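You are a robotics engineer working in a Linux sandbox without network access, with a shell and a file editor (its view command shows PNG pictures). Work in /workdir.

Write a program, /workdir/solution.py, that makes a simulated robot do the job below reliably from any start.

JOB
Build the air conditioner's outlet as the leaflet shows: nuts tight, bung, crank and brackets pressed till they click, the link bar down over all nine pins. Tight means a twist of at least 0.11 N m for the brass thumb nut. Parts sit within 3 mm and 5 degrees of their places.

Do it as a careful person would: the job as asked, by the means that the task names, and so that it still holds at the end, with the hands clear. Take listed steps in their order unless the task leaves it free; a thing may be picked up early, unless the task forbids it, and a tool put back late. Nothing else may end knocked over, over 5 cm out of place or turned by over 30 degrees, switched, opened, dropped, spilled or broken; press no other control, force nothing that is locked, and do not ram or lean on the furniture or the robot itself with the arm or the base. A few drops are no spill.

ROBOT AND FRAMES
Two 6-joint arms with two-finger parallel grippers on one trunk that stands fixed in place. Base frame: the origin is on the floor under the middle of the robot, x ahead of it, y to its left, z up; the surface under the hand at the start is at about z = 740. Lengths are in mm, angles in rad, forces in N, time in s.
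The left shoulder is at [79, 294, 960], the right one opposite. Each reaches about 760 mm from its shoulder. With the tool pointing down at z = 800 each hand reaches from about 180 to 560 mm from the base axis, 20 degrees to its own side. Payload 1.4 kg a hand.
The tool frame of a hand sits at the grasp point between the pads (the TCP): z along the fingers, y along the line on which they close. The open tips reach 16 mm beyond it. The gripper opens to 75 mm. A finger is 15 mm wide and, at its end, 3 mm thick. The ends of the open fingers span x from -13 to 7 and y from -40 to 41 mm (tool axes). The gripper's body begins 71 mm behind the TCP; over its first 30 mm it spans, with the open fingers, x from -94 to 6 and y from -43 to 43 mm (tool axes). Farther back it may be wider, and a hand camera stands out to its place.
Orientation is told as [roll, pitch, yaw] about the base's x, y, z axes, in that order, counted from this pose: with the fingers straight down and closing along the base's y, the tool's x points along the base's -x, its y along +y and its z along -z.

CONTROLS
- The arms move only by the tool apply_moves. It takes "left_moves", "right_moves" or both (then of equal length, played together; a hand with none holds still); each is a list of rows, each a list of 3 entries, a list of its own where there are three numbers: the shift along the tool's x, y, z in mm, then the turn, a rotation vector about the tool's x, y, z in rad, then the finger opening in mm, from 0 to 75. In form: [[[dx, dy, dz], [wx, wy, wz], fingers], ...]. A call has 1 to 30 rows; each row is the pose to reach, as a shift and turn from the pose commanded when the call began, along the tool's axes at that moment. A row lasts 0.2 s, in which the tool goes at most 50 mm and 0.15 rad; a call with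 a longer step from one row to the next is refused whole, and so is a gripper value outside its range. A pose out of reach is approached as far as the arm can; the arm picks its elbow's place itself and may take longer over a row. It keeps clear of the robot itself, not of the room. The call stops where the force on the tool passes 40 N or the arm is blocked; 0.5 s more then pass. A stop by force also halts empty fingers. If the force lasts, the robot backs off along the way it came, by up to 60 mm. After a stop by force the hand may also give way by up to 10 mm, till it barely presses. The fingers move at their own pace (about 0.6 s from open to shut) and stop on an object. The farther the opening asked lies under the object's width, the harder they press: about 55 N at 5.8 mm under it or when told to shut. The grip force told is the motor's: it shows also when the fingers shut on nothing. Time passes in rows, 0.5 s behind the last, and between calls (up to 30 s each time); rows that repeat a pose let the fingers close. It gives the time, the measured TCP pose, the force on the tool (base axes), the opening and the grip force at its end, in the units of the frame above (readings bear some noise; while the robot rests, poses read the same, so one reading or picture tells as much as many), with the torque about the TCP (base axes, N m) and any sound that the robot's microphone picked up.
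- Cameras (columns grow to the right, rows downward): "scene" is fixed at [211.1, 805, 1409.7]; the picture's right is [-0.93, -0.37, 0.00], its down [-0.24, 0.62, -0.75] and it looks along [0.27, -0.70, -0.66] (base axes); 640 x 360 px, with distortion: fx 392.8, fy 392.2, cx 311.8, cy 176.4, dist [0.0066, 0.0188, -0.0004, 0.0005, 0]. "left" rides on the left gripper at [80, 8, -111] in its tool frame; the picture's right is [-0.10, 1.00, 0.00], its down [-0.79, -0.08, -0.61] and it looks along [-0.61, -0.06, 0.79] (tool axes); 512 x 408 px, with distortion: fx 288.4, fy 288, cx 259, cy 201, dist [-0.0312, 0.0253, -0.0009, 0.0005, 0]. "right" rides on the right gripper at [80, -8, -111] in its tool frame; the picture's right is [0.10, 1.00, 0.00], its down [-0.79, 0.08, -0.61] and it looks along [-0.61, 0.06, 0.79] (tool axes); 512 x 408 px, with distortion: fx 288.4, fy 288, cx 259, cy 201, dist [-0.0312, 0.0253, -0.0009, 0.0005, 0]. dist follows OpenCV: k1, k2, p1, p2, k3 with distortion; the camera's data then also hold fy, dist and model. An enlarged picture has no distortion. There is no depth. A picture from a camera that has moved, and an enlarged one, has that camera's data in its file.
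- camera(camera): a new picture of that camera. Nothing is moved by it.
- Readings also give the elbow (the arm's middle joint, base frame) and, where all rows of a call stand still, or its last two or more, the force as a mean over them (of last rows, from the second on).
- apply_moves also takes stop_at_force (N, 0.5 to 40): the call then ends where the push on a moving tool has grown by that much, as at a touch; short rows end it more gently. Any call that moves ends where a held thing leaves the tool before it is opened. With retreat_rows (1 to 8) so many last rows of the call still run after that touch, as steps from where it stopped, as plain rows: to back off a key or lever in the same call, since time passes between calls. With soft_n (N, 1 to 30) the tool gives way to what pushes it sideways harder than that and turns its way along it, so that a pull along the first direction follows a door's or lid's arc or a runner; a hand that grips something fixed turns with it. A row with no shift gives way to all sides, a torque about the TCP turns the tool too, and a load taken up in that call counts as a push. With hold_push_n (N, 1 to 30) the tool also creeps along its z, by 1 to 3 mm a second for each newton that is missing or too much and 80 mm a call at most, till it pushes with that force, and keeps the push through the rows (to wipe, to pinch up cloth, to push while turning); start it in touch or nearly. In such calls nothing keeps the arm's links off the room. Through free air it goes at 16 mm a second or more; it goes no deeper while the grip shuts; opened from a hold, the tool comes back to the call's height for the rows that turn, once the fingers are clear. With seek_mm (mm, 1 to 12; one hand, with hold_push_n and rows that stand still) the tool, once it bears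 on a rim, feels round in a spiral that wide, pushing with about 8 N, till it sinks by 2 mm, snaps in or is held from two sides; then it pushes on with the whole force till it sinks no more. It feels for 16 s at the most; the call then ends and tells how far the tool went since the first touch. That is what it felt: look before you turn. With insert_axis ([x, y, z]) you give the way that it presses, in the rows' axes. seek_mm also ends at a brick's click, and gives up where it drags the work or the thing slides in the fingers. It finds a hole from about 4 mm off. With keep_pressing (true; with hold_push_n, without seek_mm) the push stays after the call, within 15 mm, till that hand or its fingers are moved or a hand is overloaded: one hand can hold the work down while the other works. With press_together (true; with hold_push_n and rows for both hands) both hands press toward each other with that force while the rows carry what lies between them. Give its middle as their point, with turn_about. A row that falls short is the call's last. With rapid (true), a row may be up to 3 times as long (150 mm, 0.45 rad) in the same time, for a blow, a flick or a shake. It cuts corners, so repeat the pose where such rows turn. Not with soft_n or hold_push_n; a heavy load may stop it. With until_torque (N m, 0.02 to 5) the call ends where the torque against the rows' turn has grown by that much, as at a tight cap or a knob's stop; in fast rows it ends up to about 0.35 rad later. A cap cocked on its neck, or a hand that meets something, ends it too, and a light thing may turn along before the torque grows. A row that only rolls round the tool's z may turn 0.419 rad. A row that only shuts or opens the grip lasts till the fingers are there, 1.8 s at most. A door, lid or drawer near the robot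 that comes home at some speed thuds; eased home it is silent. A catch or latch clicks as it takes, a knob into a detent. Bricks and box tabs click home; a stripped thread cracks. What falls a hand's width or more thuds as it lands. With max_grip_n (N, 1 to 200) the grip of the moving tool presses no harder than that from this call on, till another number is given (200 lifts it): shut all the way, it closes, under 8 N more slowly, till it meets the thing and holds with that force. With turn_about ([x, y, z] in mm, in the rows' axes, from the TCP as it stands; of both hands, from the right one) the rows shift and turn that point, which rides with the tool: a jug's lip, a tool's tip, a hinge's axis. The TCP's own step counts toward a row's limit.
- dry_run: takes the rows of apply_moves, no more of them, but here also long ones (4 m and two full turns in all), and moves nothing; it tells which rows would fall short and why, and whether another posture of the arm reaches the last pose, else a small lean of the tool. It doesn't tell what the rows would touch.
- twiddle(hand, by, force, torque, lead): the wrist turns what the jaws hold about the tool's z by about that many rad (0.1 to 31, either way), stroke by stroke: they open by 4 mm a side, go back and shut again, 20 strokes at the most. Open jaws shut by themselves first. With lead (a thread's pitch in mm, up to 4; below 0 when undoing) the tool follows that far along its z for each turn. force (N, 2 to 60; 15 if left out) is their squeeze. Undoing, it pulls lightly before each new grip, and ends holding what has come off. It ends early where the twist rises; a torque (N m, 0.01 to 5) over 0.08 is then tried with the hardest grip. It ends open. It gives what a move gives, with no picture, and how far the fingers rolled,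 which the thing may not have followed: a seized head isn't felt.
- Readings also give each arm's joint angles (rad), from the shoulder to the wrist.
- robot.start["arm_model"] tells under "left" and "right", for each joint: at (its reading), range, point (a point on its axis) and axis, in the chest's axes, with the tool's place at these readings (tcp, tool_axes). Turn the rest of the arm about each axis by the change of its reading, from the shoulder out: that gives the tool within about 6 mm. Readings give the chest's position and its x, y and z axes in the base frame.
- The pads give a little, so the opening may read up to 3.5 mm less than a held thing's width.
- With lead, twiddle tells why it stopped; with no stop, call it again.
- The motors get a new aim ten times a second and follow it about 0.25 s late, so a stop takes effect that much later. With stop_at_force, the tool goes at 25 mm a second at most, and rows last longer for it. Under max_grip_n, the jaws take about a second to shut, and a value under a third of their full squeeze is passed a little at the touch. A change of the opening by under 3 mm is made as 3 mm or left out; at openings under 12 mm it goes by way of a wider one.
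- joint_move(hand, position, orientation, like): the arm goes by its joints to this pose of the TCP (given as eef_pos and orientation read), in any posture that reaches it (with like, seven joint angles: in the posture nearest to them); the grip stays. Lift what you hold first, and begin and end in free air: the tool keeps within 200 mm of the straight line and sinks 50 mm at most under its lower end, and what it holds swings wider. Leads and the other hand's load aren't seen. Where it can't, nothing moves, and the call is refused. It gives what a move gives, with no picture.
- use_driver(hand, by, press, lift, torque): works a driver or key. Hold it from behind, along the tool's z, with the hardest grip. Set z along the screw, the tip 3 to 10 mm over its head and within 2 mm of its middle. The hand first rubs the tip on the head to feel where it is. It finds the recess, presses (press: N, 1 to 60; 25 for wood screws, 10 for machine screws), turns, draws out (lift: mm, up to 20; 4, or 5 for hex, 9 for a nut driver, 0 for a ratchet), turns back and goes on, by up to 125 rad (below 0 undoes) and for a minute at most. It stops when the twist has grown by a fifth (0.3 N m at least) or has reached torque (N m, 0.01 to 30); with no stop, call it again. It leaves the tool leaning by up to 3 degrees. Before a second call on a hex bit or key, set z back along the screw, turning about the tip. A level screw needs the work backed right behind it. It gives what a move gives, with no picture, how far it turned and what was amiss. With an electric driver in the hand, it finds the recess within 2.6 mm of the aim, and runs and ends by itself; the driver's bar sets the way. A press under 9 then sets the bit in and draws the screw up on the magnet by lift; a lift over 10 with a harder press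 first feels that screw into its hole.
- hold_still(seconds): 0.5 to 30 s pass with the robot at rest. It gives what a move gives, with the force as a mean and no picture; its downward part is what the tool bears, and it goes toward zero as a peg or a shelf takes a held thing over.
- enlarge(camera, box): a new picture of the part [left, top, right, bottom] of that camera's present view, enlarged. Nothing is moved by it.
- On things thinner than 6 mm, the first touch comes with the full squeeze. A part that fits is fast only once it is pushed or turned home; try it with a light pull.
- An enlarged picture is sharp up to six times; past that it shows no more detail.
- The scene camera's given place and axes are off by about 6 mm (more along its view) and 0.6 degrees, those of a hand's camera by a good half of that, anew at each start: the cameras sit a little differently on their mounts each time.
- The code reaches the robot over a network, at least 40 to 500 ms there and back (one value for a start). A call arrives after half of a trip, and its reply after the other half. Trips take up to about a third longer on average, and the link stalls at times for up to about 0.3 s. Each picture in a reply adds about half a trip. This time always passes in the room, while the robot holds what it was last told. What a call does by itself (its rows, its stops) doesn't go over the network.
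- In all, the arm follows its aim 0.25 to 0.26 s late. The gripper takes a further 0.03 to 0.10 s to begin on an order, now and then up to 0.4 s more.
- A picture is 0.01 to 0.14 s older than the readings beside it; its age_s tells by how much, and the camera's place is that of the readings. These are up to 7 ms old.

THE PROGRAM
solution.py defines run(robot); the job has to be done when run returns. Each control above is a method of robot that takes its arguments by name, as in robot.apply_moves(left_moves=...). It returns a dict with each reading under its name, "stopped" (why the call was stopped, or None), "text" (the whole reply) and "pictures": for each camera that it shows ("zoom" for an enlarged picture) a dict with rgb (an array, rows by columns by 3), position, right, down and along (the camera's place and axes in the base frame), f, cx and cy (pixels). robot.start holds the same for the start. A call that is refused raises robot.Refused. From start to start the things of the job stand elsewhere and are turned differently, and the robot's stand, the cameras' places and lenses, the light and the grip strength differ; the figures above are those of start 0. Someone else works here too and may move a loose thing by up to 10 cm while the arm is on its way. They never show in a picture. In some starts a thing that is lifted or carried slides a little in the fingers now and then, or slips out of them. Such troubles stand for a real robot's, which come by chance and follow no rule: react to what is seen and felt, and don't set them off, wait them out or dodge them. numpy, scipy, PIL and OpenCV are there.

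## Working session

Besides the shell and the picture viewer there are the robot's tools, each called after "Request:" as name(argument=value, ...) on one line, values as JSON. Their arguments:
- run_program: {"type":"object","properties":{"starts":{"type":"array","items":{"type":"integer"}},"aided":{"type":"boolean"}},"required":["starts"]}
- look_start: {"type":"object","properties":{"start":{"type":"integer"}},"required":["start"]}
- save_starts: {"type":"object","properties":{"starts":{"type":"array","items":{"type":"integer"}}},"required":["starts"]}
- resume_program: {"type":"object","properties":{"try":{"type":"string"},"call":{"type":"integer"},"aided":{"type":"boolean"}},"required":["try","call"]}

Start 0 reads:
time: 0.0
left_eef_pos: [347.9, 187.6, 954.8]
left_orientation: [-0.007, -0.005, -0.002]
left_force: [-0.1, -0.8, 0.8]
left_ft_torque: [-0.03, 0.01, 0.0]
left_opening: 75.1
left_grip_force: 0.1
left_joint angles: [0.325, 0.297, 0.0, 1.581, 1.255, 1.566, 0.323]
left_elbow: [152.2, 269.2, 1211.9]
right_eef_pos: [346.0, -495.5, 952.5]
right_orientation: [-0.009, -0.002, -0.002]
right_force: [-0.5, -0.3, -0.1]
right_ft_torque: [-0.02, -0.01, 0.02]
right_opening: 75.1
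right_grip_force: 0.0
right_joint angles: [-0.532, 0.429, 0.0, 1.41, 1.295, 1.578, -0.531]
right_elbow: [171.9, -366.3, 1200.1]
chest position: [-0.1, 0.2, 960.2]
chest axes: [[1.0, 0.0, 0.0], [0.0, 1.0, 0.0], [0.0, 0.0, 1.0]]
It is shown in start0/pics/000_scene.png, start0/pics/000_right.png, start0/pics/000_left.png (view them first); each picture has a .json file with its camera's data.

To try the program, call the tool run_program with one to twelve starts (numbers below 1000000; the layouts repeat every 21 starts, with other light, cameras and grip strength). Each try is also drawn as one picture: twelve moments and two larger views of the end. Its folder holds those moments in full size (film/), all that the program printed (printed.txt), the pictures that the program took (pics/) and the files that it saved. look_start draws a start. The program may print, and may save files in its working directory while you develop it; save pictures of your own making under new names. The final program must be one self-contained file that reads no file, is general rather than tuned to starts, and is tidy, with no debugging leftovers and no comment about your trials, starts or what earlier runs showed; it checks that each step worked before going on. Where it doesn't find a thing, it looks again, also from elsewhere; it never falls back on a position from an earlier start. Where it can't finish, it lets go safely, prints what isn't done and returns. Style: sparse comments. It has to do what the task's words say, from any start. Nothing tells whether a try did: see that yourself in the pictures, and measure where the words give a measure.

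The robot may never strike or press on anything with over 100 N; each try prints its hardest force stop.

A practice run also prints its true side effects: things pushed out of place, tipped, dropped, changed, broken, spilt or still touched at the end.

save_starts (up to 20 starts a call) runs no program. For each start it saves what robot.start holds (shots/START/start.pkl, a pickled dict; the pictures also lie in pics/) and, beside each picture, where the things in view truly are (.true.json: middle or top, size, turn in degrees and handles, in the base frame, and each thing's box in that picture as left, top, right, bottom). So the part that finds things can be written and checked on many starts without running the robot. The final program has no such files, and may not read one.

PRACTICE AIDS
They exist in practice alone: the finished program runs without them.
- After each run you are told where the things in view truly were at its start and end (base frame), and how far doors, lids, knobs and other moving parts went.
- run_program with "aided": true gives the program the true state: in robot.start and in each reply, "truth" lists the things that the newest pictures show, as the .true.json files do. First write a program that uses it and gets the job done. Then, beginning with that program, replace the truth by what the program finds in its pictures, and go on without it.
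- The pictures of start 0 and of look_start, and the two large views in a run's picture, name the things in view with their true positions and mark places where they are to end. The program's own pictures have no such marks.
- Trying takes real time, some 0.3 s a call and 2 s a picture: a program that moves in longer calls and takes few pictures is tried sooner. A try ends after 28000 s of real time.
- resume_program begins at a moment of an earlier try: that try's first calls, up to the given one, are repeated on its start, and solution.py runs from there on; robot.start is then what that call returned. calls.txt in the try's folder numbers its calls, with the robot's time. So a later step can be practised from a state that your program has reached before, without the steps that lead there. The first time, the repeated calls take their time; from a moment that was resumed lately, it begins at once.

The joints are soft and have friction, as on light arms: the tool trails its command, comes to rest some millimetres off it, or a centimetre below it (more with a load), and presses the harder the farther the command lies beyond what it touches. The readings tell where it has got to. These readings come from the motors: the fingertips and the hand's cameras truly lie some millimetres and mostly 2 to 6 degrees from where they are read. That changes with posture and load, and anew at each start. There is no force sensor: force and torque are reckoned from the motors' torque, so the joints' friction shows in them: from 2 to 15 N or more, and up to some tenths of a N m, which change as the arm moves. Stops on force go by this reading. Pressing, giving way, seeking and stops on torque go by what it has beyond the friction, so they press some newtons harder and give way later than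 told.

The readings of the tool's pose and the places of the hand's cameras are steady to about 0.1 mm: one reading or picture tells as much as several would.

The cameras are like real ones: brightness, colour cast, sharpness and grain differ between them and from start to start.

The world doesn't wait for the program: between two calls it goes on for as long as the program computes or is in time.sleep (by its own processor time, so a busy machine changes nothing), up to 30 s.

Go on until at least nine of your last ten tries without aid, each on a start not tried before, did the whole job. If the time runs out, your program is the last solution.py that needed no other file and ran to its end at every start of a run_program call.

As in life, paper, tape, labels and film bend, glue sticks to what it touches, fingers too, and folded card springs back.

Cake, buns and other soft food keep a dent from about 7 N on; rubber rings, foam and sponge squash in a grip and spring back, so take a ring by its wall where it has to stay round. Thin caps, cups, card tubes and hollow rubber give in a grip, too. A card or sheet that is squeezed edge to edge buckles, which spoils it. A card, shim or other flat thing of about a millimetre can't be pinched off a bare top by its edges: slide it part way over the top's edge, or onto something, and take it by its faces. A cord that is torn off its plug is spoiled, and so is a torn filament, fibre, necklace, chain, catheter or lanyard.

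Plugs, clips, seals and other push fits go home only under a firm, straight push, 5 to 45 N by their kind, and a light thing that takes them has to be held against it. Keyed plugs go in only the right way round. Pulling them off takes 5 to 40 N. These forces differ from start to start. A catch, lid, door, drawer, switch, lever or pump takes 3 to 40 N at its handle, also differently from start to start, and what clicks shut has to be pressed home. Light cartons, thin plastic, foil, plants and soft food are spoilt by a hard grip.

```bash
cd /workdir; ls -laR . | head -50; cat start0/pics/*.json; nproc; free -g; python3 -V
```

```text
.:
total 16
drwxr-xr-x  4 agent agent 4096 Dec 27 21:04 .
drwxr-xr-x 22 root  root  4096 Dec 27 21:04 ..
drwxr-xr-x  2 agent agent 4096 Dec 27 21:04 pics
drwxr-xr-x  3 agent agent 4096 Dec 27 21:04 start0

./pics:
total 8
drwxr-xr-x 2 agent agent 4096 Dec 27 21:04 .
drwxr-xr-x 4 agent agent 4096 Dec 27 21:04 ..

./start0:
total 12
drwxr-xr-x 3 agent agent 4096 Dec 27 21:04 .
drwxr-xr-x 4 agent agent 4096 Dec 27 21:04 ..
drwxr-xr-x 2 agent agent 4096 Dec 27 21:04 pics

./start0/pics:
total 944
drwxr-xr-x 2 agent agent   4096 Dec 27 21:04 .
drwxr-xr-x 3 agent agent   4096 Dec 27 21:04 ..
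-rw-r--r-- 1 agent agent    276 Jan  1  1970 000_left.json
-rw-r--r-- 1 agent agent 309498 Jan  1  1970 000_left.png
-rw-r--r-- 1 agent agent    276 Jan  1  1970 000_right.json
-rw-r--r-- 1 agent agent 280732 Jan  1  1970 000_right.png
-rw-r--r-- 1 agent agent    273 Jan  1  1970 000_scene.json
-rw-r--r-- 1 agent agent 348861 Jan  1  1970 000_scene.png
{"position": [267.1, 197.1, 1064.7], "right": [0.0997, 0.995, -0.0069], "down": [0.7829, -0.0742, 0.6177], "along": [0.6141, -0.0671, -0.7863], "f": 288.4, "cx": 259.0, "cy": 201.0, "fy": 288.0, "dist": [-0.0312, 0.0253, -0.0009, 0.0005, 0], "model": "radial", "age_s": 0.042}{"position": [264.2, -501.8, 1062.7], "right": [-0.0955, 0.9954, -0.0097], "down": [0.7852, 0.0813, 0.6139], "along": [0.6119, 0.051, -0.7893], "f": 288.4, "cx": 259.0, "cy": 201.0, "fy": 288.0, "dist": [-0.0312, 0.0253, -0.0009, 0.0005, 0], "model": "radial", "age_s": 0.044}{"position": [211.1, 805.0, 1409.7], "right": [-0.9309, -0.3652, 0.0], "down": [-0.2425, 0.6182, -0.7476], "along": [0.273, -0.696, -0.6641], "f": 392.8, "cx": 311.8, "cy": 176.4, "fy": 392.2, "dist": [0.0066, 0.0188, -0.0004, 0.0005, 0], "model": "radial", "age_s": 0.059}2
               total        used        free      shared  buff/cache   available
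Mem:               3           0           3           0           0           3
Swap:              0           0           0
Python 3.13.15
```

View /workdir/start0/pics/000_scene.png

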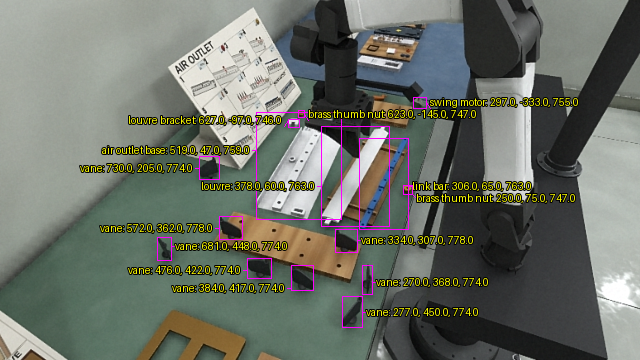

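View /workdir/start0/pics/000_right.png

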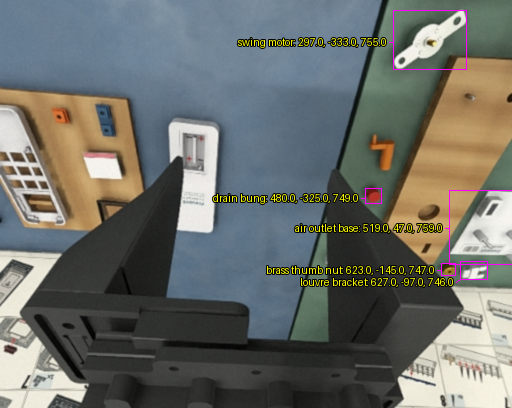

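View /workdir/start0/pics/000_left.png

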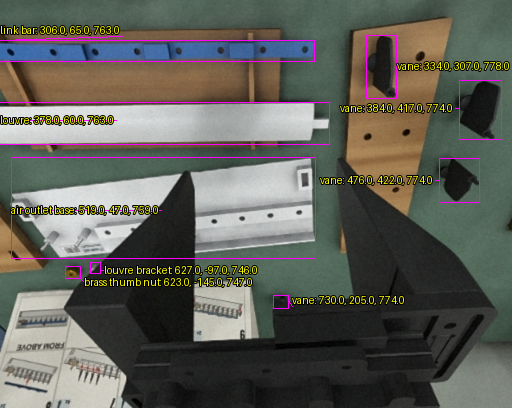

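Request:
save_starts(starts=[0,1,2,3,4,5,6,7,8,9,10,11,12,13,14,15,16,17,18,19])

```text
shots/0: start.pkl, pics/000_scene.true.json, pics/000_right.true.json, pics/000_left.true.json
shots/1: start.pkl, pics/000_scene.true.json, pics/000_right.true.json, pics/000_left.true.json
shots/2: start.pkl, pics/000_scene.true.json, pics/000_right.true.json, pics/000_left.true.json
shots/3: start.pkl, pics/000_scene.true.json, pics/000_right.true.json, pics/000_left.true.json
shots/4: start.pkl, pics/000_scene.true.json, pics/000_right.true.json, pics/000_left.true.json
shots/5: start.pkl, pics/000_scene.true.json, pics/000_right.true.json, pics/000_left.true.json
shots/6: start.pkl, pics/000_scene.true.json, pics/000_right.true.json, pics/000_left.true.json
shots/7: start.pkl, pics/000_scene.true.json, pics/000_right.true.json, pics/000_left.true.json
shots/8: start.pkl, pics/000_scene.true.json, pics/000_right.true.json, pics/000_left.true.json
shots/9: start.pkl, pics/000_scene.true.json, pics/000_right.true.json, pics/000_left.true.json
shots/10: start.pkl, pics/000_scene.true.json, pics/000_right.true.json, pics/000_left.true.json
shots/11: start.pkl, pics/000_scene.true.json, pics/000_right.true.json, pics/000_left.true.json
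shots/12: start.pkl, pics/000_scene.true.json, pics/000_right.true.json, pics/000_left.true.json
shots/13: start.pkl, pics/000_scene.true.json, pics/000_right.true.json, pics/000_left.true.json
shots/14: start.pkl, pics/000_scene.true.json, pics/000_right.true.json, pics/000_left.true.json
shots/15: start.pkl, pics/000_scene.true.json, pics/000_right.true.json, pics/000_left.true.json
shots/16: start.pkl, pics/000_scene.true.json, pics/000_right.true.json, pics/000_left.true.json
shots/17: start.pkl, pics/000_scene.true.json, pics/000_right.true.json, pics/000_left.true.json
shots/18: start.pkl, pics/000_scene.true.json, pics/000_right.true.json, pics/000_left.true.json
shots/19: start.pkl, pics/000_scene.true.json, pics/000_right.true.json, pics/000_left.true.json
```

Request:
look_start(start=1)

```text
time: 0.0
left_eef_pos: [243.5, 482.5, 1018.9]
left_orientation: [0.009, 0.0, 0.002]
left_force: [-0.8, 1.0, -0.2]
left_ft_torque: [-0.04, 0.03, 0.02]
left_opening: 75.0
left_grip_force: 0.1
left_joint angles: [-0.672, 0.079, 0.0, 1.588, 1.468, 1.578, -0.67]
left_elbow: [92.1, 325.1, 1223.0]
right_eef_pos: [309.5, -127.8, 1011.4]
right_orientation: [0.0, -0.004, 0.002]
right_force: [-0.7, -0.3, 0.0]
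right_ft_torque: [0.01, 0.01, 0.01]
right_opening: 75.0
right_grip_force: 0.1
right_joint angles: [0.532, 0.269, 0.0, 1.393, 1.477, 1.573, 0.531]
right_elbow: [138.0, -254.0, 1213.9]
chest position: [0.0, -0.0, 959.9]
chest axes: [[1.0, 0.0, 0.0], [0.0, 1.0, 0.0], [0.0, 0.0, 1.0]]
pictures: runs/002_start1/pics/000_scene.png, runs/002_start1/pics/000_right.png, runs/002_start1/pics/000_left.png
```

```bash
cd /workdir; cat shots/0/pics/000_scene.true.json; echo; python3 -c "
import pickle
d=pickle.load(open('shots/0/start.pkl','rb'))
for k,v in d.items():
    if k=='pictures':
        for c,p in v.items(): print(c,{kk:(vv if kk!='rgb' else vv.shape) for kk,vv in p.items()})
    else: print(k,':',v)
"; ls shots/0/pics; pip list 2>/dev/null
```

```text
{"time_s": 0.0, "things": [{"name": "air outlet base", "centre": [519.0, 47.0, 759.0], "size": [410.0, 126.0, 38.0], "yaw": -87.0, "tilt": 0, "foot_top_z": [740.0, 778.0], "box": [256, 112, 341, 219]}, {"name": "vane", "centre": [681.0, 448.0, 774.0], "size": [18.0, 47.0, 67.0], "yaw": 61.0, "tilt": 0, "foot_top_z": [740.0, 807.0], "box": [157, 237, 171, 260]}, {"name": "vane", "centre": [334.0, 307.0, 778.0], "size": [18.0, 47.0, 67.0], "yaw": -87.0, "tilt": 0, "foot_top_z": [745.0, 812.0], "box": [335, 229, 357, 252]}, {"name": "vane", "centre": [277.0, 450.0, 774.0], "size": [18.0, 47.0, 67.0], "yaw": 156.0, "tilt": 0, "foot_top_z": [740.0, 807.0], "box": [342, 296, 362, 327]}, {"name": "vane", "centre": [384.0, 417.0, 774.0], "size": [18.0, 47.0, 67.0], "yaw": -97.0, "tilt": 0, "foot_top_z": [740.0, 807.0], "box": [291, 265, 313, 290]}, {"name": "vane", "centre": [476.0, 422.0, 774.0], "size": [18.0, 47.0, 67.0], "yaw": 94.0, "tilt": 0, "foot_top_z": [740.0, 807.0], "box": [247, 258, 271, 278]}, {"name": "vane", "centre":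 [270.0, 368.0, 774.0], "size": [18.0, 47.0, 67.0], "yaw": 17.0, "tilt": 0, "foot_top_z": [740.0, 807.0], "box": [362, 265, 372, 294]}, {"name": "vane", "centre": [572.0, 362.0, 778.0], "size": [18.0, 47.0, 67.0], "yaw": -87.0, "tilt": 0, "foot_top_z": [745.0, 812.0], "box": [219, 216, 242, 239]}, {"name": "vane", "centre": [730.0, 205.0, 774.0], "size": [18.0, 47.0, 67.0], "yaw": 142.0, "tilt": 0, "foot_top_z": [740.0, 807.0], "box": [199, 156, 219, 179]}, {"name": "swing motor", "centre": [297.0, -333.0, 755.0], "size": [66.0, 28.0, 31.0], "yaw": -46.0, "tilt": 0, "foot_top_z": [740.0, 771.0], "box": [413, 97, 426, 108]}, {"name": "link bar", "centre": [306.0, 65.0, 763.0], "size": [360.0, 14.0, 11.0], "yaw": -94.0, "tilt": 0, "foot_top_z": [758.0, 769.0], "box": [359, 138, 408, 229]}, {"name": "louvre", "centre": [378.0, 60.0, 763.0], "size": [406.0, 42.0, 10.0], "yaw": -94.0, "tilt": 0, "foot_top_z": [758.0, 767.0], "box": [321, 126, 389, 226]}, {"name": "drain bung", "centre": [480.0, -325.0, 749.0], "size": [17.0, 17.0, 18.0], "yaw": 137.0, "tilt": 0, "foot_top_z": [740.0, 758.0]}, {"name": "brass thumb nut", "centre": [250.0, 75.0, 747.0], "size": [20.0, 20.0, 14.0], "yaw": -150.0, "tilt": 0, "foot_top_z": [740.0, 754.0], "box": [403, 185, 412, 194]}, {"name": "brass thumb nut", "centre": [623.0, -145.0, 747.0], "size": [20.0, 20.0, 14.0], "yaw": 91.0, "tilt": 0, "foot_top_z": [740.0, 754.0], "box": [298, 110, 304, 117]}, {"name": "louvre bracket", "centre": [627.0, -97.0, 746.0], "size": [12.0, 30.0, 35.0], "yaw": -72.0, "tilt": 90, "foot_top_z": [740.0, 752.0], "box": [288, 119, 299, 127]}]}
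stopped : None
text : time: 0.0
left_eef_pos: [347.9, 187.6, 954.8]
left_orientation: [-0.007, -0.005, -0.002]
left_force: [-0.1, -0.8, 0.8]
left_ft_torque: [-0.03, 0.01, 0.0]
left_opening: 75.1
left_grip_force: 0.1
left_joint angles: [0.325, 0.297, 0.0, 1.581, 1.255, 1.566, 0.323]
left_elbow: [152.2, 269.2, 1211.9]
right_eef_pos: [346.0, -495.5, 952.5]
right_orientation: [-0.009, -0.002, -0.002]
right_force: [-0.5, -0.3, -0.1]
right_ft_torque: [-0.02, -0.01, 0.02]
right_opening: 75.1
right_grip_force: 0.0
right_joint angles: [-0.532, 0.429, 0.0, 1.41, 1.295, 1.578, -0.531]
right_elbow: [171.9, -366.3, 1200.1]
chest position: [-0.1, 0.2, 960.2]
chest axes: [[1.0, 0.0, 0.0], [0.0, 1.0, 0.0], [0.0, 0.0, 1.0]]
time : 0.0
left_eef_pos : [347.9, 187.6, 954.8]
left_orientation : [-0.007, -0.005, -0.002]
left_force : [-0.1, -0.8, 0.8]
left_ft_torque : [-0.03, 0.01, 0.0]
left_opening : 75.1
left_grip_force : 0.1
left_joint angles : [0.325, 0.297, 0.0, 1.581, 1.255, 1.566, 0.323]
left_elbow : [152.2, 269.2, 1211.9]
right_eef_pos : [346.0, -495.5, 952.5]
right_orientation : [-0.009, -0.002, -0.002]
right_force : [-0.5, -0.3, -0.1]
right_ft_torque : [-0.02, -0.01, 0.02]
right_opening : 75.1
right_grip_force : 0.0
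right_joint angles : [-0.532, 0.429, 0.0, 1.41, 1.295, 1.578, -0.531]
right_elbow : [171.9, -366.3, 1200.1]
chest position : [-0.1, 0.2, 960.2]
chest axes : [[1.0, 0.0, 0.0], [0.0, 1.0, 0.0], [0.0, 0.0, 1.0]]
scene {'position': array([ 211.1,  805. , 1409.7]), 'right': array([-0.9309, -0.3652,  0.    ]), 'down': array([-0.2425,  0.6182, -0.7476]), 'along': array([ 0.273 , -0.696 , -0.6641]), 'f': 392.8, 'cx': 311.8, 'cy': 176.4, 'fy': 392.2, 'dist': array([ 0.0066,  0.0188, -0.0004,  0.0005,  0.    ]), 'model': 'radial', 'age_s': 0.059, 'rgb': (360, 640, 3)}
right {'position': array([ 264.2, -501.8, 1062.7]), 'right': array([-0.0955,  0.9954, -0.0097]), 'down': array([0.7852, 0.0813, 0.6139]), 'along': array([ 0.6119,  0.051 , -0.7893]), 'f': 288.4, 'cx': 259.0, 'cy': 201.0, 'fy': 288.0, 'dist': array([-0.0312,  0.0253, -0.0009,  0.0005,  0.    ]), 'model': 'radial', 'age_s': 0.044, 'rgb': (408, 512, 3)}
left {'position': array([ 267.1,  197.1, 1064.7]), 'right': array([ 0.0997,  0.995 , -0.0069]), 'down': array([ 0.7829, -0.0742,  0.6177]), 'along': array([ 0.6141, -0.0671, -0.7863]), 'f': 288.4, 'cx': 259.0, 'cy': 201.0, 'fy': 288.0, 'dist': array([-0.0312,  0.0253, -0.0009,  0.0005,  0.    ]), 'model': 'radial', 'age_s': 0.042, 'rgb': (408, 512, 3)}
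arm_model : {'left': {'at': [0.32481, 0.29723, 0.0, 1.58179, 1.25559, 1.56643, 0.32271], 'range': [[-2.58309, 3.01942], [-1.53589, 2.05949], [0.0, 0.0], [0.03491, 3.05433], [-1.53589, 1.53589], [0.03491, 3.10669], [-2.05949, 2.05949]], 'point': [[60.0, 300.0, -40.9], [78.9, 293.6, 0.0], [78.9, 293.6, 0.0], [152.2, 268.9, 252.4], [390.7, 188.6, 235.3], [428.6, 175.9, 161.6], [391.4, 188.2, 126.0]], 'axis': [[0.0, 0.0, -1.0], [0.3192, 0.9477, 0.0], [0.0, 0.0, 0.0], [0.3192, 0.9477, 0.0], [0.3192, 0.9477, 0.0], [0.9477, -0.3192, 0.007], [-0.0053, 0.0064, 1.0]], 'slides': [False, False, False, False, False, False, False], 'tcp': [348.1, 187.5, -5.2], 'tool_axes': [[-1.0, 0.0022, -0.0053], [0.0022, 1.0, -0.0064], [0.0053, -0.0064, -1.0]]}, 'right': {'at': [-0.53215, 0.4297, 0.0, 1.4097, 1.29591, 1.57708, -0.53058], 'range': [[-2.58309, 3.01942], [-1.53589, 2.05949], [0.0, 0.0], [0.03491, 3.05433], [-1.53589, 1.53589], [0.03491, 3.10669], [-2.05949, 2.05949]], 'point': [[60.0, -300.0, -40.9], [77.2, -310.1, 0.0], [77.2, -310.1, 0.0], [172.0, -365.9, 240.0], [389.3, -493.9, 232.8], [423.7, -514.2, 159.1], [389.8, -494.4, 123.5]], 'axis': [[0.0, 0.0, 1.0], [0.5074, 0.8617, 0.0], [0.0, 0.0, 0.0], [0.5074, 0.8617, 0.0], [0.5074, 0.8617, 0.0], [-0.8617, 0.5074, -0.0063], [0.0022, -0.0087, -1.0]], 'slides': [False, False, False, False, False, False, False], 'tcp': [346.0, -495.5, -7.6], 'tool_axes': [[-1.0, 0.0016, -0.0023], [0.0016, 1.0, -0.0087], [0.0022, -0.0087, -1.0]]}}
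000_left.json
000_left.png
000_left.true.json
000_right.json
000_right.png
000_right.true.json
000_scene.json
000_scene.png
000_scene.true.json
```

View /workdir/runs/002_start1/pics/000_scene.png

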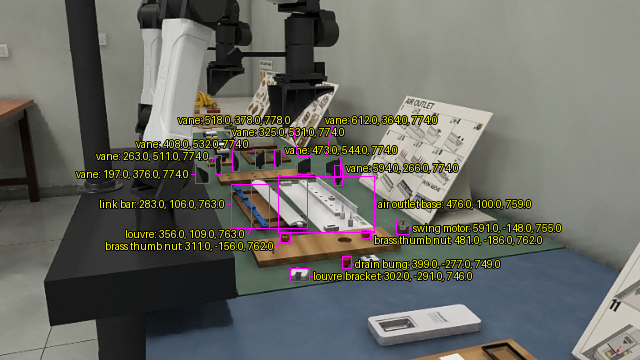

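```bash
cd /workdir; mkdir -p v; cat > mont.py <<'E'
import sys, numpy as np, cv2
def mont(ims, cols, out, scale=1.0):
    ims=[cv2.imread(i) if isinstance(i,str) else i for i in ims]
    if scale!=1: ims=[cv2.resize(i,None,fx=scale,fy=scale,interpolation=cv2.INTER_AREA if scale<1 else cv2.INTER_CUBIC) for i in ims]
    h=max(i.shape[0] for i in ims); w=max(i.shape[1] for i in ims)
    rows=(len(ims)+cols-1)//cols
    M=np.zeros((rows*h,cols*w,3),np.uint8)
    for k,i in enumerate(ims):
        M[(k//cols)*h:(k//cols)*h+i.shape[0],(k%cols)*w:(k%cols)*w+i.shape[1]]=i
    cv2.imwrite(out,M)
if __name__=='__main__':
    mont(sys.argv[4:],int(sys.argv[2]),sys.argv[1],float(sys.argv[3]))
E
python3 mont.py v/a.png 3 1 shots/{0,1,2,3,4,5,6,7,8,9,10,11}/pics/000_scene.png
python3 - <<'E'
import json,pickle
for s in range(20):
    T={}
    for c in ['scene','left','right']:
        for t in json.load(open(f'shots/{s}/pics/000_{c}.true.json'))['things']:
            T[(t['name'],tuple(t['centre']))]=t
    d=pickle.load(open(f'shots/{s}/start.pkl','rb'))
    print(s,'cam',d['pictures']['scene']['position'],d['pictures']['scene']['f'],'chest',d['chest position'],'L',d['left_eef_pos'],'R',d['right_eef_pos'], d['pictures']['left']['f'])
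    if s<6:
      for k in sorted(T): print('   ',k,T[k]['size'],T[k]['yaw'],T[k]['tilt'],T[k]['foot_top_z'], {a:b for a,b in T[k].items() if a not in('name','centre','size','yaw','tilt','foot_top_z','box')})
E
```

```text
0 cam [ 211.1  805.  1409.7] 392.8 chest [-0.1, 0.2, 960.2] L [347.9, 187.6, 954.8] R [346.0, -495.5, 952.5] 288.4
    ('air outlet base', (519.0, 47.0, 759.0)) [410.0, 126.0, 38.0] -87.0 0 [740.0, 778.0] {}
    ('brass thumb nut', (250.0, 75.0, 747.0)) [20.0, 20.0, 14.0] -150.0 0 [740.0, 754.0] {}
    ('brass thumb nut', (623.0, -145.0, 747.0)) [20.0, 20.0, 14.0] 91.0 0 [740.0, 754.0] {}
    ('drain bung', (480.0, -325.0, 749.0)) [17.0, 17.0, 18.0] 137.0 0 [740.0, 758.0] {}
    ('link bar', (306.0, 65.0, 763.0)) [360.0, 14.0, 11.0] -94.0 0 [758.0, 769.0] {}
    ('louvre', (378.0, 60.0, 763.0)) [406.0, 42.0, 10.0] -94.0 0 [758.0, 767.0] {}
    ('louvre bracket', (627.0, -97.0, 746.0)) [12.0, 30.0, 35.0] -72.0 90 [740.0, 752.0] {}
    ('swing motor', (297.0, -333.0, 755.0)) [66.0, 28.0, 31.0] -46.0 0 [740.0, 771.0] {}
    ('vane', (270.0, 368.0, 774.0)) [18.0, 47.0, 67.0] 17.0 0 [740.0, 807.0] {}
    ('vane', (277.0, 450.0, 774.0)) [18.0, 47.0, 67.0] 156.0 0 [740.0, 807.0] {}
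    ('vane', (334.0, 307.0, 778.0)) [18.0, 47.0, 67.0] -87.0 0 [745.0, 812.0] {}
    ('vane', (384.0, 417.0, 774.0)) [18.0, 47.0, 67.0] -97.0 0 [740.0, 807.0] {}
    ('vane', (476.0, 422.0, 774.0)) [18.0, 47.0, 67.0] 94.0 0 [740.0, 807.0] {}
    ('vane', (572.0, 362.0, 778.0)) [18.0, 47.0, 67.0] -87.0 0 [745.0, 812.0] {}
    ('vane', (681.0, 448.0, 774.0)) [18.0, 47.0, 67.0] 61.0 0 [740.0, 807.0] {}
    ('vane', (730.0, 205.0, 774.0)) [18.0, 47.0, 67.0] 142.0 0 [740.0, 807.0] {}
1 cam [   65.7 -1078.6  1146.9] 488.5 chest [0.0, -0.0, 959.9] L [243.5, 482.5, 1018.9] R [309.5, -127.8, 1011.4] 288.4
    ('air outlet base', (476.0, 100.0, 759.0)) [410.0, 126.0, 38.0] -90.0 0 [740.0, 778.0] {}
    ('brass thumb nut', (311.0, -156.0, 762.0)) [20.0, 20.0, 14.0] -171.0 0 [755.0, 769.0] {}
    ('brass thumb nut', (481.0, -186.0, 762.0)) [20.0, 20.0, 14.0] 169.0 0 [755.0, 769.0] {}
    ('drain bung', (399.0, -277.0, 749.0)) [17.0, 17.0, 18.0] -98.0 0 [740.0, 758.0] {}
    ('link bar', (283.0, 106.0, 763.0)) [360.0, 14.0, 11.0] -88.0 0 [758.0, 769.0] {}
    ('louvre', (356.0, 109.0, 763.0)) [406.0, 42.0, 10.0] -88.0 0 [758.0, 767.0] {}
    ('louvre bracket', (302.0, -291.0, 746.0)) [12.0, 30.0, 35.0] 61.0 90 [740.0, 752.0] {}
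    ('swing motor', (591.0, -148.0, 755.0)) [66.0, 28.0, 31.0] -120.0 0 [740.0, 771.0] {}
    ('vane', (197.0, 376.0, 774.0)) [18.0, 47.0, 67.0] 48.0 0 [740.0, 807.0] {}
    ('vane', (263.0, 511.0, 774.0)) [18.0, 47.0, 67.0] -168.0 0 [740.0, 807.0] {}
    ('vane', (325.0, 531.0, 774.0)) [18.0, 47.0, 67.0] 13.0 0 [740.0, 807.0] {}
    ('vane', (408.0, 532.0, 774.0)) [18.0, 47.0, 67.0] -53.0 0 [740.0, 807.0] {}
    ('vane', (473.0, 544.0, 774.0)) [18.0, 47.0, 67.0] -166.0 0 [740.0, 807.0] {}
    ('vane', (518.0, 378.0, 778.0)) [18.0, 47.0, 67.0] -90.0 0 [745.0, 812.0] {}
    ('vane', (594.0, 266.0, 774.0)) [18.0, 47.0, 67.0] 128.0 0 [740.0, 807.0] {}
    ('vane', (612.0, 364.0, 774.0)) [18.0, 47.0, 67.0] -116.0 0 [740.0, 807.0] {}
2 cam [ 327.   746.9 1568.6] 362.3 chest [0.3, -0.0, 960.1] L [270.4, 452.7, 993.0] R [358.8, -165.0, 954.7] 288.4
    ('air outlet base', (692.0, 9.0, 759.0)) [410.0, 126.0, 38.0] -88.0 0 [740.0, 778.0] {}
    ('brass thumb nut', (427.0, -233.0, 747.0)) [20.0, 20.0, 14.0] 8.0 0 [740.0, 754.0] {}
    ('brass thumb nut', (711.0, -373.0, 747.0)) [20.0, 20.0, 14.0] -154.0 0 [740.0, 754.0] {}
    ('drain bung', (370.0, -388.0, 749.0)) [17.0, 17.0, 18.0] 72.0 0 [740.0, 758.0] {}
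    ('link bar', (446.0, 32.0, 763.0)) [360.0, 14.0, 11.0] -99.0 0 [758.0, 769.0] {}
    ('louvre', (518.0, 20.0, 763.0)) [406.0, 42.0, 10.0] -99.0 0 [758.0, 767.0] {}
    ('louvre bracket', (753.0, -269.0, 746.0)) [12.0, 30.0, 35.0] 0.0 90 [740.0, 752.0] {}
    ('swing motor', (371.0, -322.0, 755.0)) [66.0, 28.0, 31.0] -103.0 0 [740.0, 771.0] {}
    ('vane', (376.0, 169.0, 774.0)) [18.0, 47.0, 67.0] -1.0 0 [740.0, 807.0] {}
    ('vane', (386.0, 426.0, 774.0)) [18.0, 47.0, 67.0] 165.0 0 [740.0, 807.0] {}
    ('vane', (507.0, 312.0, 778.0)) [18.0, 47.0, 67.0] -90.0 0 [745.0, 812.0] {}
    ('vane', (525.0, 424.0, 774.0)) [18.0, 47.0, 67.0] -178.0 0 [740.0, 807.0] {}
    ('vane', (587.0, 268.0, 778.0)) [18.0, 47.0, 67.0] -90.0 0 [745.0, 812.0] {}
    ('vane', (588.0, 457.0, 774.0)) [18.0, 47.0, 67.0] -145.0 0 [740.0, 807.0] {}
    ('vane', (600.0, 390.0, 774.0)) [18.0, 47.0, 67.0] -94.0 0 [740.0, 807.0] {}
    ('vane', (736.0, 374.0, 774.0)) [18.0, 47.0, 67.0] -29.0 0 [740.0, 807.0] {}
3 cam [  18.9 -734.9 1467.3] 406.3 chest [-0.1, 0.0, 960.1] L [282.8, 426.8, 979.4] R [324.1, -225.7, 954.8] 288.4
    ('air outlet base', (575.0, -40.0, 759.0)) [410.0, 126.0, 38.0] -94.0 0 [740.0, 778.0] {}
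    ('brass thumb nut', (329.0, -150.0, 747.0)) [20.0, 20.0, 14.0] -83.0 0 [740.0, 754.0] {}
    ('brass thumb nut', (507.0, -401.0, 749.0)) [20.0, 20.0, 14.0] 1.0 90 [736.0, 762.0] {}
    ('drain bung', (356.0, -435.0, 749.0)) [17.0, 17.0, 18.0] 20.0 0 [740.0, 758.0] {}
    ('link bar', (366.0, -50.0, 763.0)) [360.0, 14.0, 11.0] -90.0 0 [758.0, 769.0] {}
    ('louvre', (439.0, -50.0, 763.0)) [406.0, 42.0, 10.0] -90.0 0 [758.0, 767.0] {}
    ('louvre bracket', (483.0, -442.0, 746.0)) [12.0, 30.0, 35.0] -148.0 90 [740.0, 752.0] {}
    ('louvre bracket', (782.0, -372.0, 746.0)) [12.0, 30.0, 35.0] -141.0 90 [740.0, 752.0] {}
    ('swing motor', (704.0, -170.0, 755.0)) [66.0, 28.0, 31.0] -70.0 0 [740.0, 771.0] {}
    ('vane', (292.0, 194.0, 774.0)) [18.0, 47.0, 67.0] -140.0 0 [740.0, 807.0] {}
    ('vane', (313.0, 90.0, 774.0)) [18.0, 47.0, 67.0] 6.0 0 [740.0, 807.0] {}
    ('vane', (377.0, 409.0, 774.0)) [18.0, 47.0, 67.0] 122.0 0 [740.0, 807.0] {}
    ('vane', (442.0, 355.0, 774.0)) [18.0, 47.0, 67.0] 31.0 0 [740.0, 807.0] {}
    ('vane', (510.0, 352.0, 774.0)) [18.0, 47.0, 67.0] -61.0 0 [740.0, 807.0] {}
    ('vane', (706.0, 58.0, 774.0)) [18.0, 47.0, 67.0] 5.0 0 [740.0, 807.0] {}
    ('vane', (755.0, 256.0, 774.0)) [18.0, 47.0, 67.0] -5.0 0 [740.0, 807.0] {}
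4 cam [-328.6 -687.9 1828.8] 488.5 chest [-0.1, 0.0, 960.0] L [324.0, 80.7, 956.2] R [332.5, -212.7, 955.9] 288.4
    ('air outlet base', (547.0, -62.0, 759.0)) [410.0, 126.0, 38.0] 91.0 0 [740.0, 778.0] {}
    ('brass thumb nut', (352.0, -464.0, 747.0)) [20.0, 20.0, 14.0] 1.0 0 [740.0, 754.0] {}
    ('brass thumb nut', (361.0, -316.0, 762.0)) [20.0, 20.0, 14.0] 147.0 0 [755.0, 769.0] {}
    ('drain bung', (271.0, -333.0, 749.0)) [17.0, 17.0, 18.0] 113.0 0 [740.0, 758.0] {}
    ('link bar', (343.0, -79.0, 763.0)) [360.0, 14.0, 11.0] -85.0 0 [758.0, 769.0] {}
    ('louvre', (416.0, -73.0, 763.0)) [406.0, 42.0, 10.0] -85.0 0 [758.0, 767.0] {}
    ('louvre bracket', (492.0, -350.0, 762.0)) [12.0, 30.0, 35.0] -7.0 3 [744.0, 780.0] {}
    ('swing motor', (650.0, -356.0, 755.0)) [66.0, 28.0, 31.0] -175.0 0 [740.0, 771.0] {}
    ('vane', (267.0, 228.0, 774.0)) [18.0, 47.0, 67.0] -162.0 0 [740.0, 807.0] {}
    ('vane', (272.0, 44.0, 774.0)) [18.0, 47.0, 67.0] 157.0 0 [740.0, 807.0] {}
    ('vane', (338.0, 255.0, 778.0)) [18.0, 47.0, 67.0] -86.0 0 [745.0, 812.0] {}
    ('vane', (341.0, 211.0, 778.0)) [18.0, 47.0, 67.0] -86.0 0 [745.0, 812.0] {}
    ('vane', (379.0, 394.0, 774.0)) [18.0, 47.0, 67.0] -29.0 0 [740.0, 807.0] {}
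    ('vane', (462.0, 343.0, 774.0)) [18.0, 47.0, 67.0] 102.0 0 [740.0, 807.0] {}
    ('vane', (679.0, -64.0, 774.0)) [18.0, 47.0, 67.0] 1.0 0 [740.0, 807.0] {}
    ('vane', (727.0, 212.0, 774.0)) [18.0, 47.0, 67.0] -137.0 0 [740.0, 807.0] {}
5 cam [ -208.1 -1259.   1889.4] 488.5 chest [-0.1, -0.0, 959.8] L [324.9, 226.0, 955.6] R [318.5, -102.9, 956.0] 288.4
    ('air outlet base', (501.0, 59.0, 759.0)) [410.0, 126.0, 38.0] -96.0 0 [740.0, 778.0] {}
    ('brass thumb nut', (434.0, -314.0, 747.0)) [20.0, 20.0, 14.0] 134.0 0 [740.0, 754.0] {}
    ('brass thumb nut', (588.0, -261.0, 747.0)) [20.0, 20.0, 14.0] -126.0 0 [740.0, 754.0] {}
    ('drain bung', (205.0, -94.0, 749.0)) [17.0, 17.0, 18.0] 86.0 0 [740.0, 758.0] {}
    ('link bar', (252.0, 29.0, 763.0)) [360.0, 14.0, 11.0] -88.0 0 [758.0, 769.0] {}
    ('louvre', (325.0, 32.0, 763.0)) [406.0, 42.0, 10.0] -88.0 0 [758.0, 767.0] {}
    ('louvre bracket', (379.0, -170.0, 746.0)) [12.0, 30.0, 35.0] 110.0 90 [740.0, 752.0] {}
    ('swing motor', (296.0, -328.0, 755.0)) [66.0, 28.0, 31.0] 31.0 0 [740.0, 771.0] {}
    ('vane', (201.0, 201.0, 774.0)) [18.0, 47.0, 67.0] 0.0 0 [740.0, 807.0] {}
    ('vane', (222.0, 460.0, 774.0)) [18.0, 47.0, 67.0] -19.0 0 [740.0, 807.0] {}
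    ('vane', (251.0, 260.0, 774.0)) [18.0, 47.0, 67.0] -79.0 0 [740.0, 807.0] {}
    ('vane', (309.0, 457.0, 774.0)) [18.0, 47.0, 67.0] -47.0 0 [740.0, 807.0] {}
    ('vane', (441.0, 462.0, 774.0)) [18.0, 47.0, 67.0] 143.0 0 [740.0, 807.0] {}
    ('vane', (517.0, 318.0, 778.0)) [18.0, 47.0, 67.0] -90.0 0 [745.0, 812.0] {}
    ('vane', (517.0, 362.0, 778.0)) [18.0, 47.0, 67.0] -90.0 0 [745.0, 812.0] {}
    ('vane', (586.0, 436.0, 774.0)) [18.0, 47.0, 67.0] -81.0 0 [740.0, 807.0] {}
6 cam [  37.3 -661.2 1975.8] 445.6 chest [0.1, -0.0, 960.0] L [350.7, 185.1, 955.4] R [260.0, -83.4, 1000.5] 288.4
7 cam [ 406.3  670.9 1509.5] 371.3 chest [-0.1, -0.1, 960.0] L [294.9, 410.4, 979.5] R [332.9, -259.0, 984.7] 288.4
8 cam [ 179.1  198.5 1838.4] 347.2 chest [0.1, 0.0, 959.9] L [302.4, 255.3, 978.1] R [294.0, -405.9, 952.6] 288.4
9 cam [ 223.6  857.5 1451. ] 413.6 chest [-0.3, 0.1, 960.0] L [360.9, 287.8, 954.6] R [286.3, -422.5, 972.6] 288.4
10 cam [ 184.1  516.3 1701.8] 412.3 chest [-0.0, -0.1, 960.1] L [310.4, 123.3, 954.8] R [284.1, -175.4, 1004.7] 288.4
11 cam [  43.  1174.7 1549.1] 488.5 chest [0.0, 0.1, 960.0] L [322.5, 229.4, 992.3] R [297.0, -399.7, 980.3] 288.4
12 cam [-175.  -901.1 2114.5] 488.5 chest [0.0, 0.0, 960.1] L [375.0, 214.3, 956.0] R [261.0, -79.6, 986.0] 288.4
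13 cam [ 134.9 -763.6 1450.8] 404.0 chest [-0.1, 0.1, 960.0] L [318.0, 102.7, 955.9] R [296.2, -152.0, 1018.5] 288.4
14 cam [ 101.2 1183.8 1576.8] 488.5 chest [-0.2, 0.1, 960.0] L [325.3, 224.5, 954.3] R [270.9, -39.2, 955.0] 288.4
15 cam [  17.7  785.8 1477.1] 407.6 chest [0.2, 0.0, 960.1] L [304.0, 252.6, 987.2] R [323.5, -81.0, 955.2] 288.4
16 cam [ 125.7  817.4 1408. ] 403.9 chest [0.1, 0.0, 959.9] L [297.7, 260.3, 954.5] R [295.6, -403.7, 951.6] 288.4
17 cam [ 211.3 -674.5 1426.3] 465.3 chest [0.0, -0.0, 960.1] L [222.5, 499.8, 972.7] R [326.4, -76.2, 955.0] 288.4
18 cam [ -29.3  837.2 1481.2] 488.5 chest [-0.2, -0.1, 960.1] L [260.9, 296.7, 987.6] R [313.4, -350.6, 950.4] 288.4
19 cam [ 196.2  849.8 1395.1] 400.0 chest [0.1, -0.0, 959.9] L [347.7, 186.8, 954.8] R [344.2, -497.8, 953.9] 288.4
```

View /workdir/v/a.png

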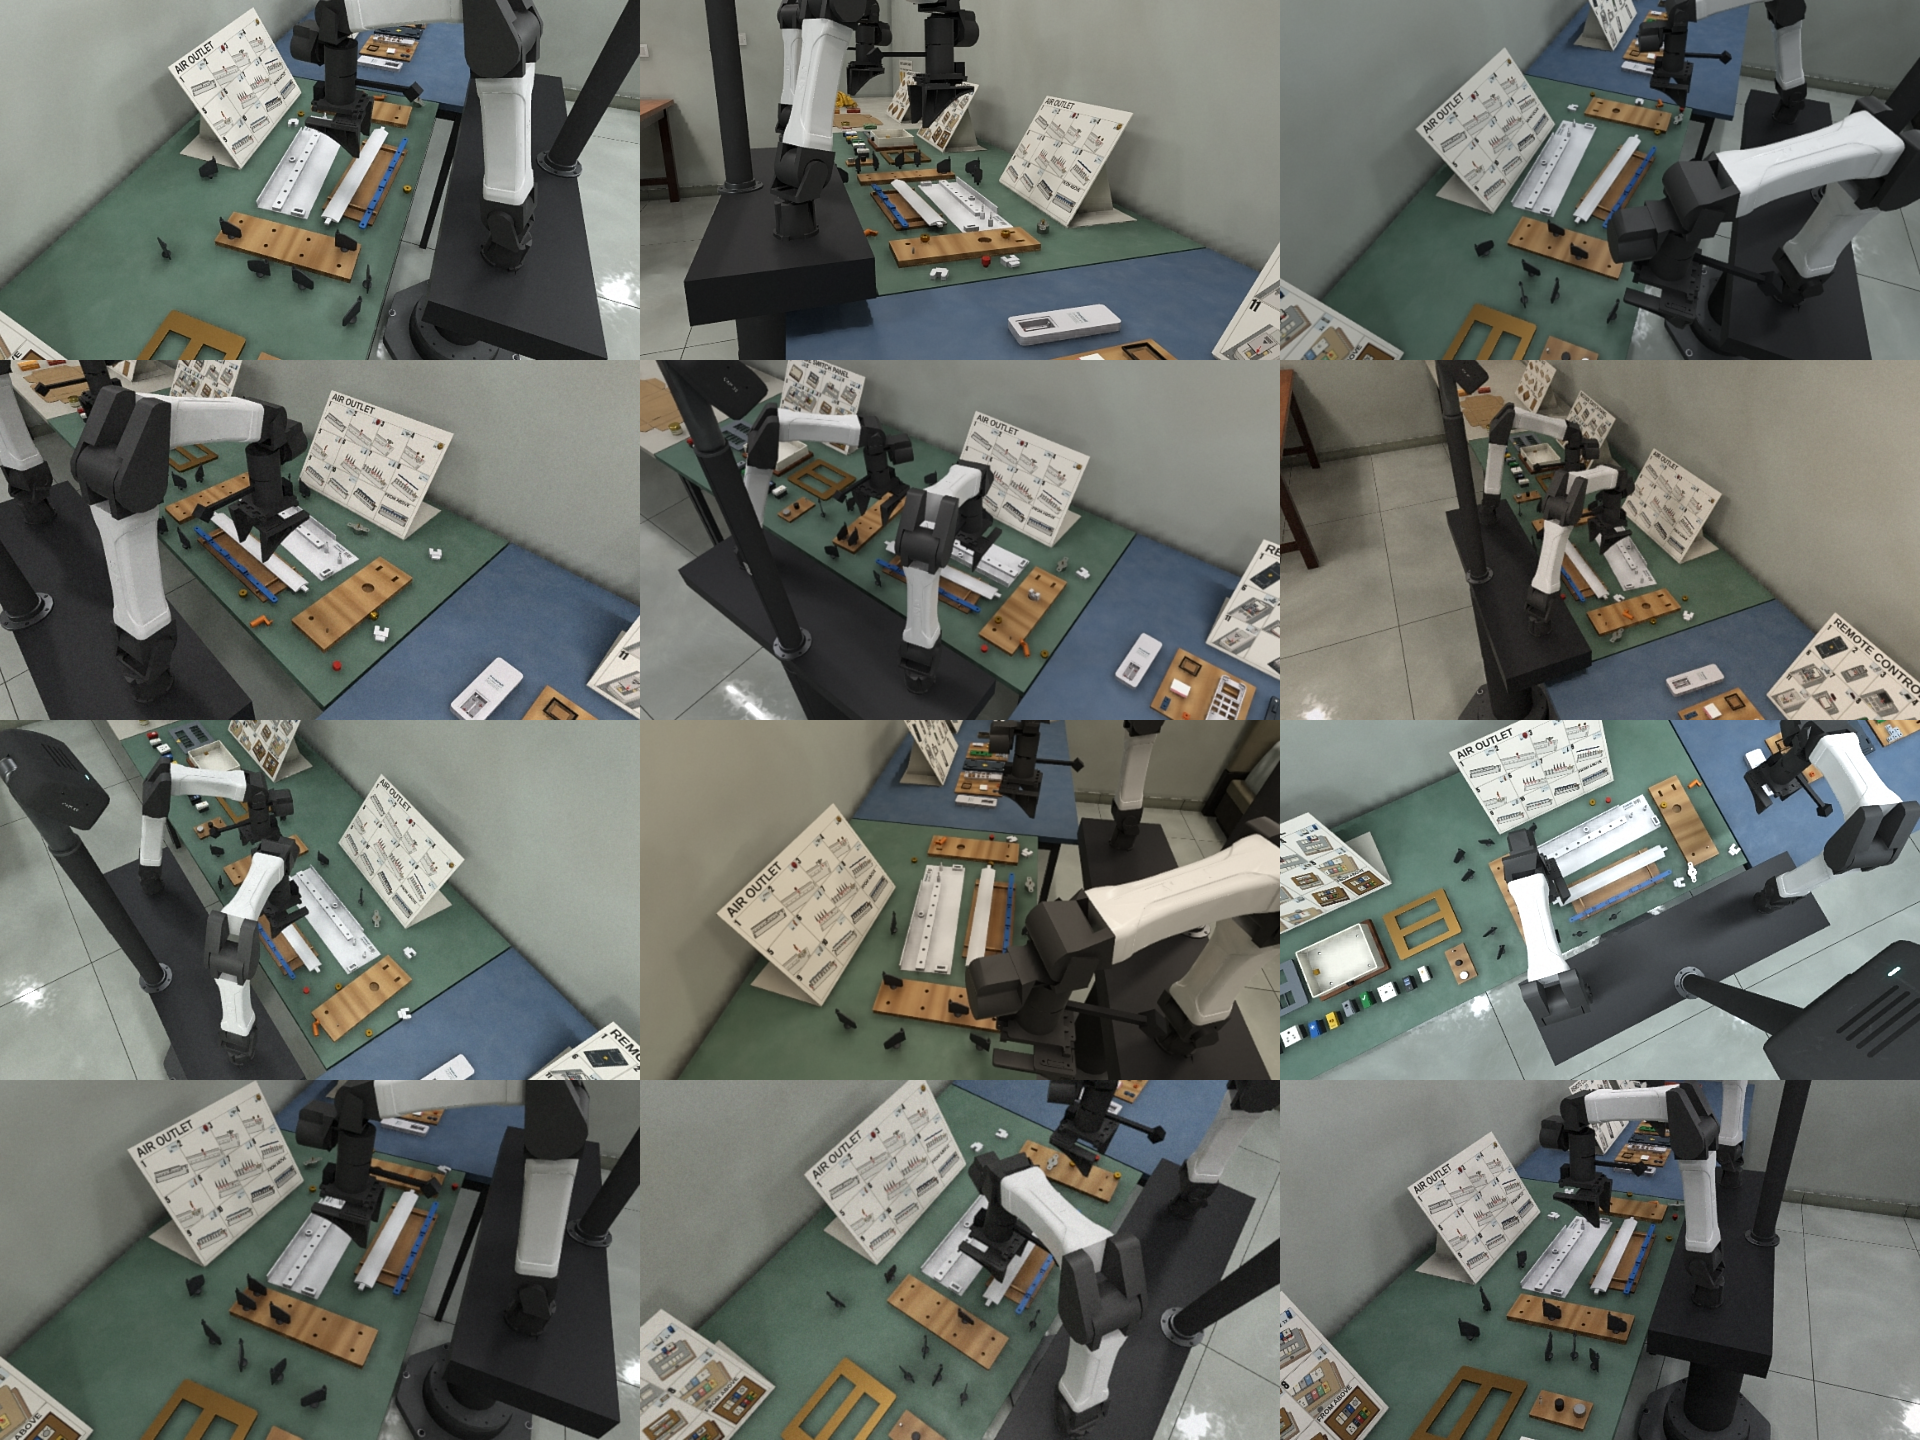

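```bash
cd /workdir; cat > solution.py <<'E'
import numpy as np
def run(robot):
    for box in ([300,30,500,190],[310,35,410,110],[385,55,485,130],[295,80,395,155],[365,100,465,175],[300,110,400,185]):
        r=robot.enlarge(camera='scene',box=box)
        print({k:(v if k!='rgb' else v.shape) for k,v in r['pictures']['zoom'].items()})
    print(r['text'])
    print(r.keys())
    print([m for m in dir(robot) if not m.startswith('_')])
E
```

```text
(no output)
```

Request:
run_program(starts=[3], aided=true)

```text
start 3: the program ran to its end; ended at 1 s after 6 calls; force stops 0; side effects: none; picture: runs/003_start3/film.png
truly, at the start (base frame, mm): air outlet base middle [575.0, -40.0, 759.0], turned -94.0 degrees; vane middle [292.0, 194.0, 774.0], turned -140.0 degrees; vane middle [313.0, 90.0, 774.0], turned 6.0 degrees; vane middle [755.0, 256.0, 774.0], turned -5.0 degrees; vane middle [706.0, 58.0, 774.0], turned 5.0 degrees; vane middle [377.0, 409.0, 774.0], turned 122.0 degrees; vane middle [442.0, 355.0, 774.0], turned 31.0 degrees; vane middle [510.0, 352.0, 774.0], turned -61.0 degrees; swing motor middle [704.0, -170.0, 755.0], turned -70.0 degrees; link bar middle [366.0, -50.0, 763.0], turned -90.0 degrees; louvre middle [439.0, -50.0, 763.0], turned -90.0 degrees; drain bung middle [356.0, -435.0, 749.0], turned 20.0 degrees; brass thumb nut middle [329.0, -150.0, 747.0], turned -83.0 degrees; brass thumb nut middle [507.0, -401.0, 749.0], turned 1.0 degrees; louvre bracket middle [782.0, -372.0, 746.0], turned -141.0 degrees; louvre bracket middle [483.0, -442.0, 746.0], turned -148.0 degrees
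truly, at the end (base frame, mm): air outlet base middle [575.0, -40.0, 759.0], turned -94.0 degrees; vane middle [292.0, 194.0, 774.0], turned -140.0 degrees; vane middle [313.0, 90.0, 774.0], turned 6.0 degrees; vane middle [755.0, 256.0, 774.0], turned -5.0 degrees; vane middle [706.0, 58.0, 774.0], turned 5.0 degrees; vane middle [377.0, 409.0, 774.0], turned 122.0 degrees; vane middle [442.0, 355.0, 774.0], turned 31.0 degrees; vane middle [706.0, 130.0, 774.0], turned 138.0 degrees; vane middle [510.0, 352.0, 774.0], turned -61.0 degrees; swing motor middle [704.0, -170.0, 755.0], turned -70.0 degrees; link bar middle [366.0, -50.0, 763.0], turned -90.0 degrees; louvre middle [439.0, -50.0, 763.0], turned -90.0 degrees; drain bung middle [356.0, -435.0, 749.0], turned 20.0 degrees; brass thumb nut middle [329.0, -150.0, 747.0], turned -83.0 degrees; brass thumb nut middle [507.0, -401.0, 749.0], turned 1.0 degrees; louvre bracket middle [782.0, -372.0, 746.0], turned -141.0 degrees
{'position': array([  18.9, -734.9, 1467.3]), 'right': array([ 0.7496, -0.6619,  0.    ]), 'down': array([-0.4316, -0.4887, -0.7582]), 'along': array([ 0.5019,  0.5683, -0.652 ]), 'f': 910.2, 'cx': 122.9, 'cy': 327.8, 'age_s': 0.088, 'rgb': (358, 640, 3)}
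{'position': array([  18.9, -734.9, 1467.3]), 'right': array([ 0.7496, -0.6619,  0.    ]), 'down': array([-0.4316, -0.4887, -0.7582]), 'along': array([ 0.5019,  0.5683, -0.652 ]), 'f': 1940.6, 'cx': 90.1, 'cy': 675.3, 'age_s': 0.085, 'rgb': (358, 640, 3)}
{'position': array([  18.9, -734.9, 1467.3]), 'right': array([ 0.7496, -0.6619,  0.    ]), 'down': array([-0.4316, -0.4887, -0.7582]), 'along': array([ 0.5019,  0.5683, -0.652 ]), 'f': 1940.6, 'cx': -267.0, 'cy': 579.5, 'age_s': 0.082, 'rgb': (358, 640, 3)}
{'position': array([  18.9, -734.9, 1467.3]), 'right': array([ 0.7496, -0.6619,  0.    ]), 'down': array([-0.4316, -0.4887, -0.7582]), 'along': array([ 0.5019,  0.5683, -0.652 ]), 'f': 1940.6, 'cx': 161.6, 'cy': 460.4, 'age_s': 0.089, 'rgb': (358, 640, 3)}
{'position': array([  18.9, -734.9, 1467.3]), 'right': array([ 0.7496, -0.6619,  0.    ]), 'down': array([-0.4316, -0.4887, -0.7582]), 'along': array([ 0.5019,  0.5683, -0.652 ]), 'f': 1940.6, 'cx': -172.2, 'cy': 365.0, 'age_s': 0.086, 'rgb': (358, 640, 3)}
{'position': array([  18.9, -734.9, 1467.3]), 'right': array([ 0.7496, -0.6619,  0.    ]), 'down': array([-0.4316, -0.4887, -0.7582]), 'along': array([ 0.5019,  0.5683, -0.652 ]), 'f': 1940.6, 'cx': 137.6, 'cy': 317.3, 'age_s': 0.083, 'rgb': (358, 640, 3)}
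4.78 times; it has an f, cx and cy of its own
dict_keys(['stopped', 'text', '4.78 times; it has an f, cx and cy of its own', 'truth', 'pictures'])
['Refused', 'start']
```

```bash
cd /workdir; ls runs/003_start3 runs/003_start3/*; cat runs/003_start3/calls.txt; python3 mont.py v/a.png 2 1.4 runs/003_start3/pics/*zoom.png
```

```text
runs/003_start3/calls.txt
runs/003_start3/film.png
runs/003_start3/printed.txt
runs/003_start3/solution.py

runs/003_start3:
calls.txt
film
film.png
pics
printed.txt
solution.py

runs/003_start3/film:
00_0s.png
01_0s.png
02_0s.png
03_0s.png
04_0s.png
05_0s.png
06_1s.png
07_1s.png
08_1s.png
09_1s.png
10_1s.png
11_1s.png

runs/003_start3/pics:
000_left.json
000_left.png
000_right.json
000_right.png
000_scene.json
000_scene.png
001_zoom.json
001_zoom.png
002_zoom.json
002_zoom.png
003_zoom.json
003_zoom.png
004_zoom.json
004_zoom.png
005_zoom.json
005_zoom.png
006_zoom.json
006_zoom.png
1 0.1 s enlarge
2 0.3 s enlarge
3 0.6 s enlarge
4 0.8 s enlarge
5 1.0 s enlarge
6 1.3 s enlarge
```

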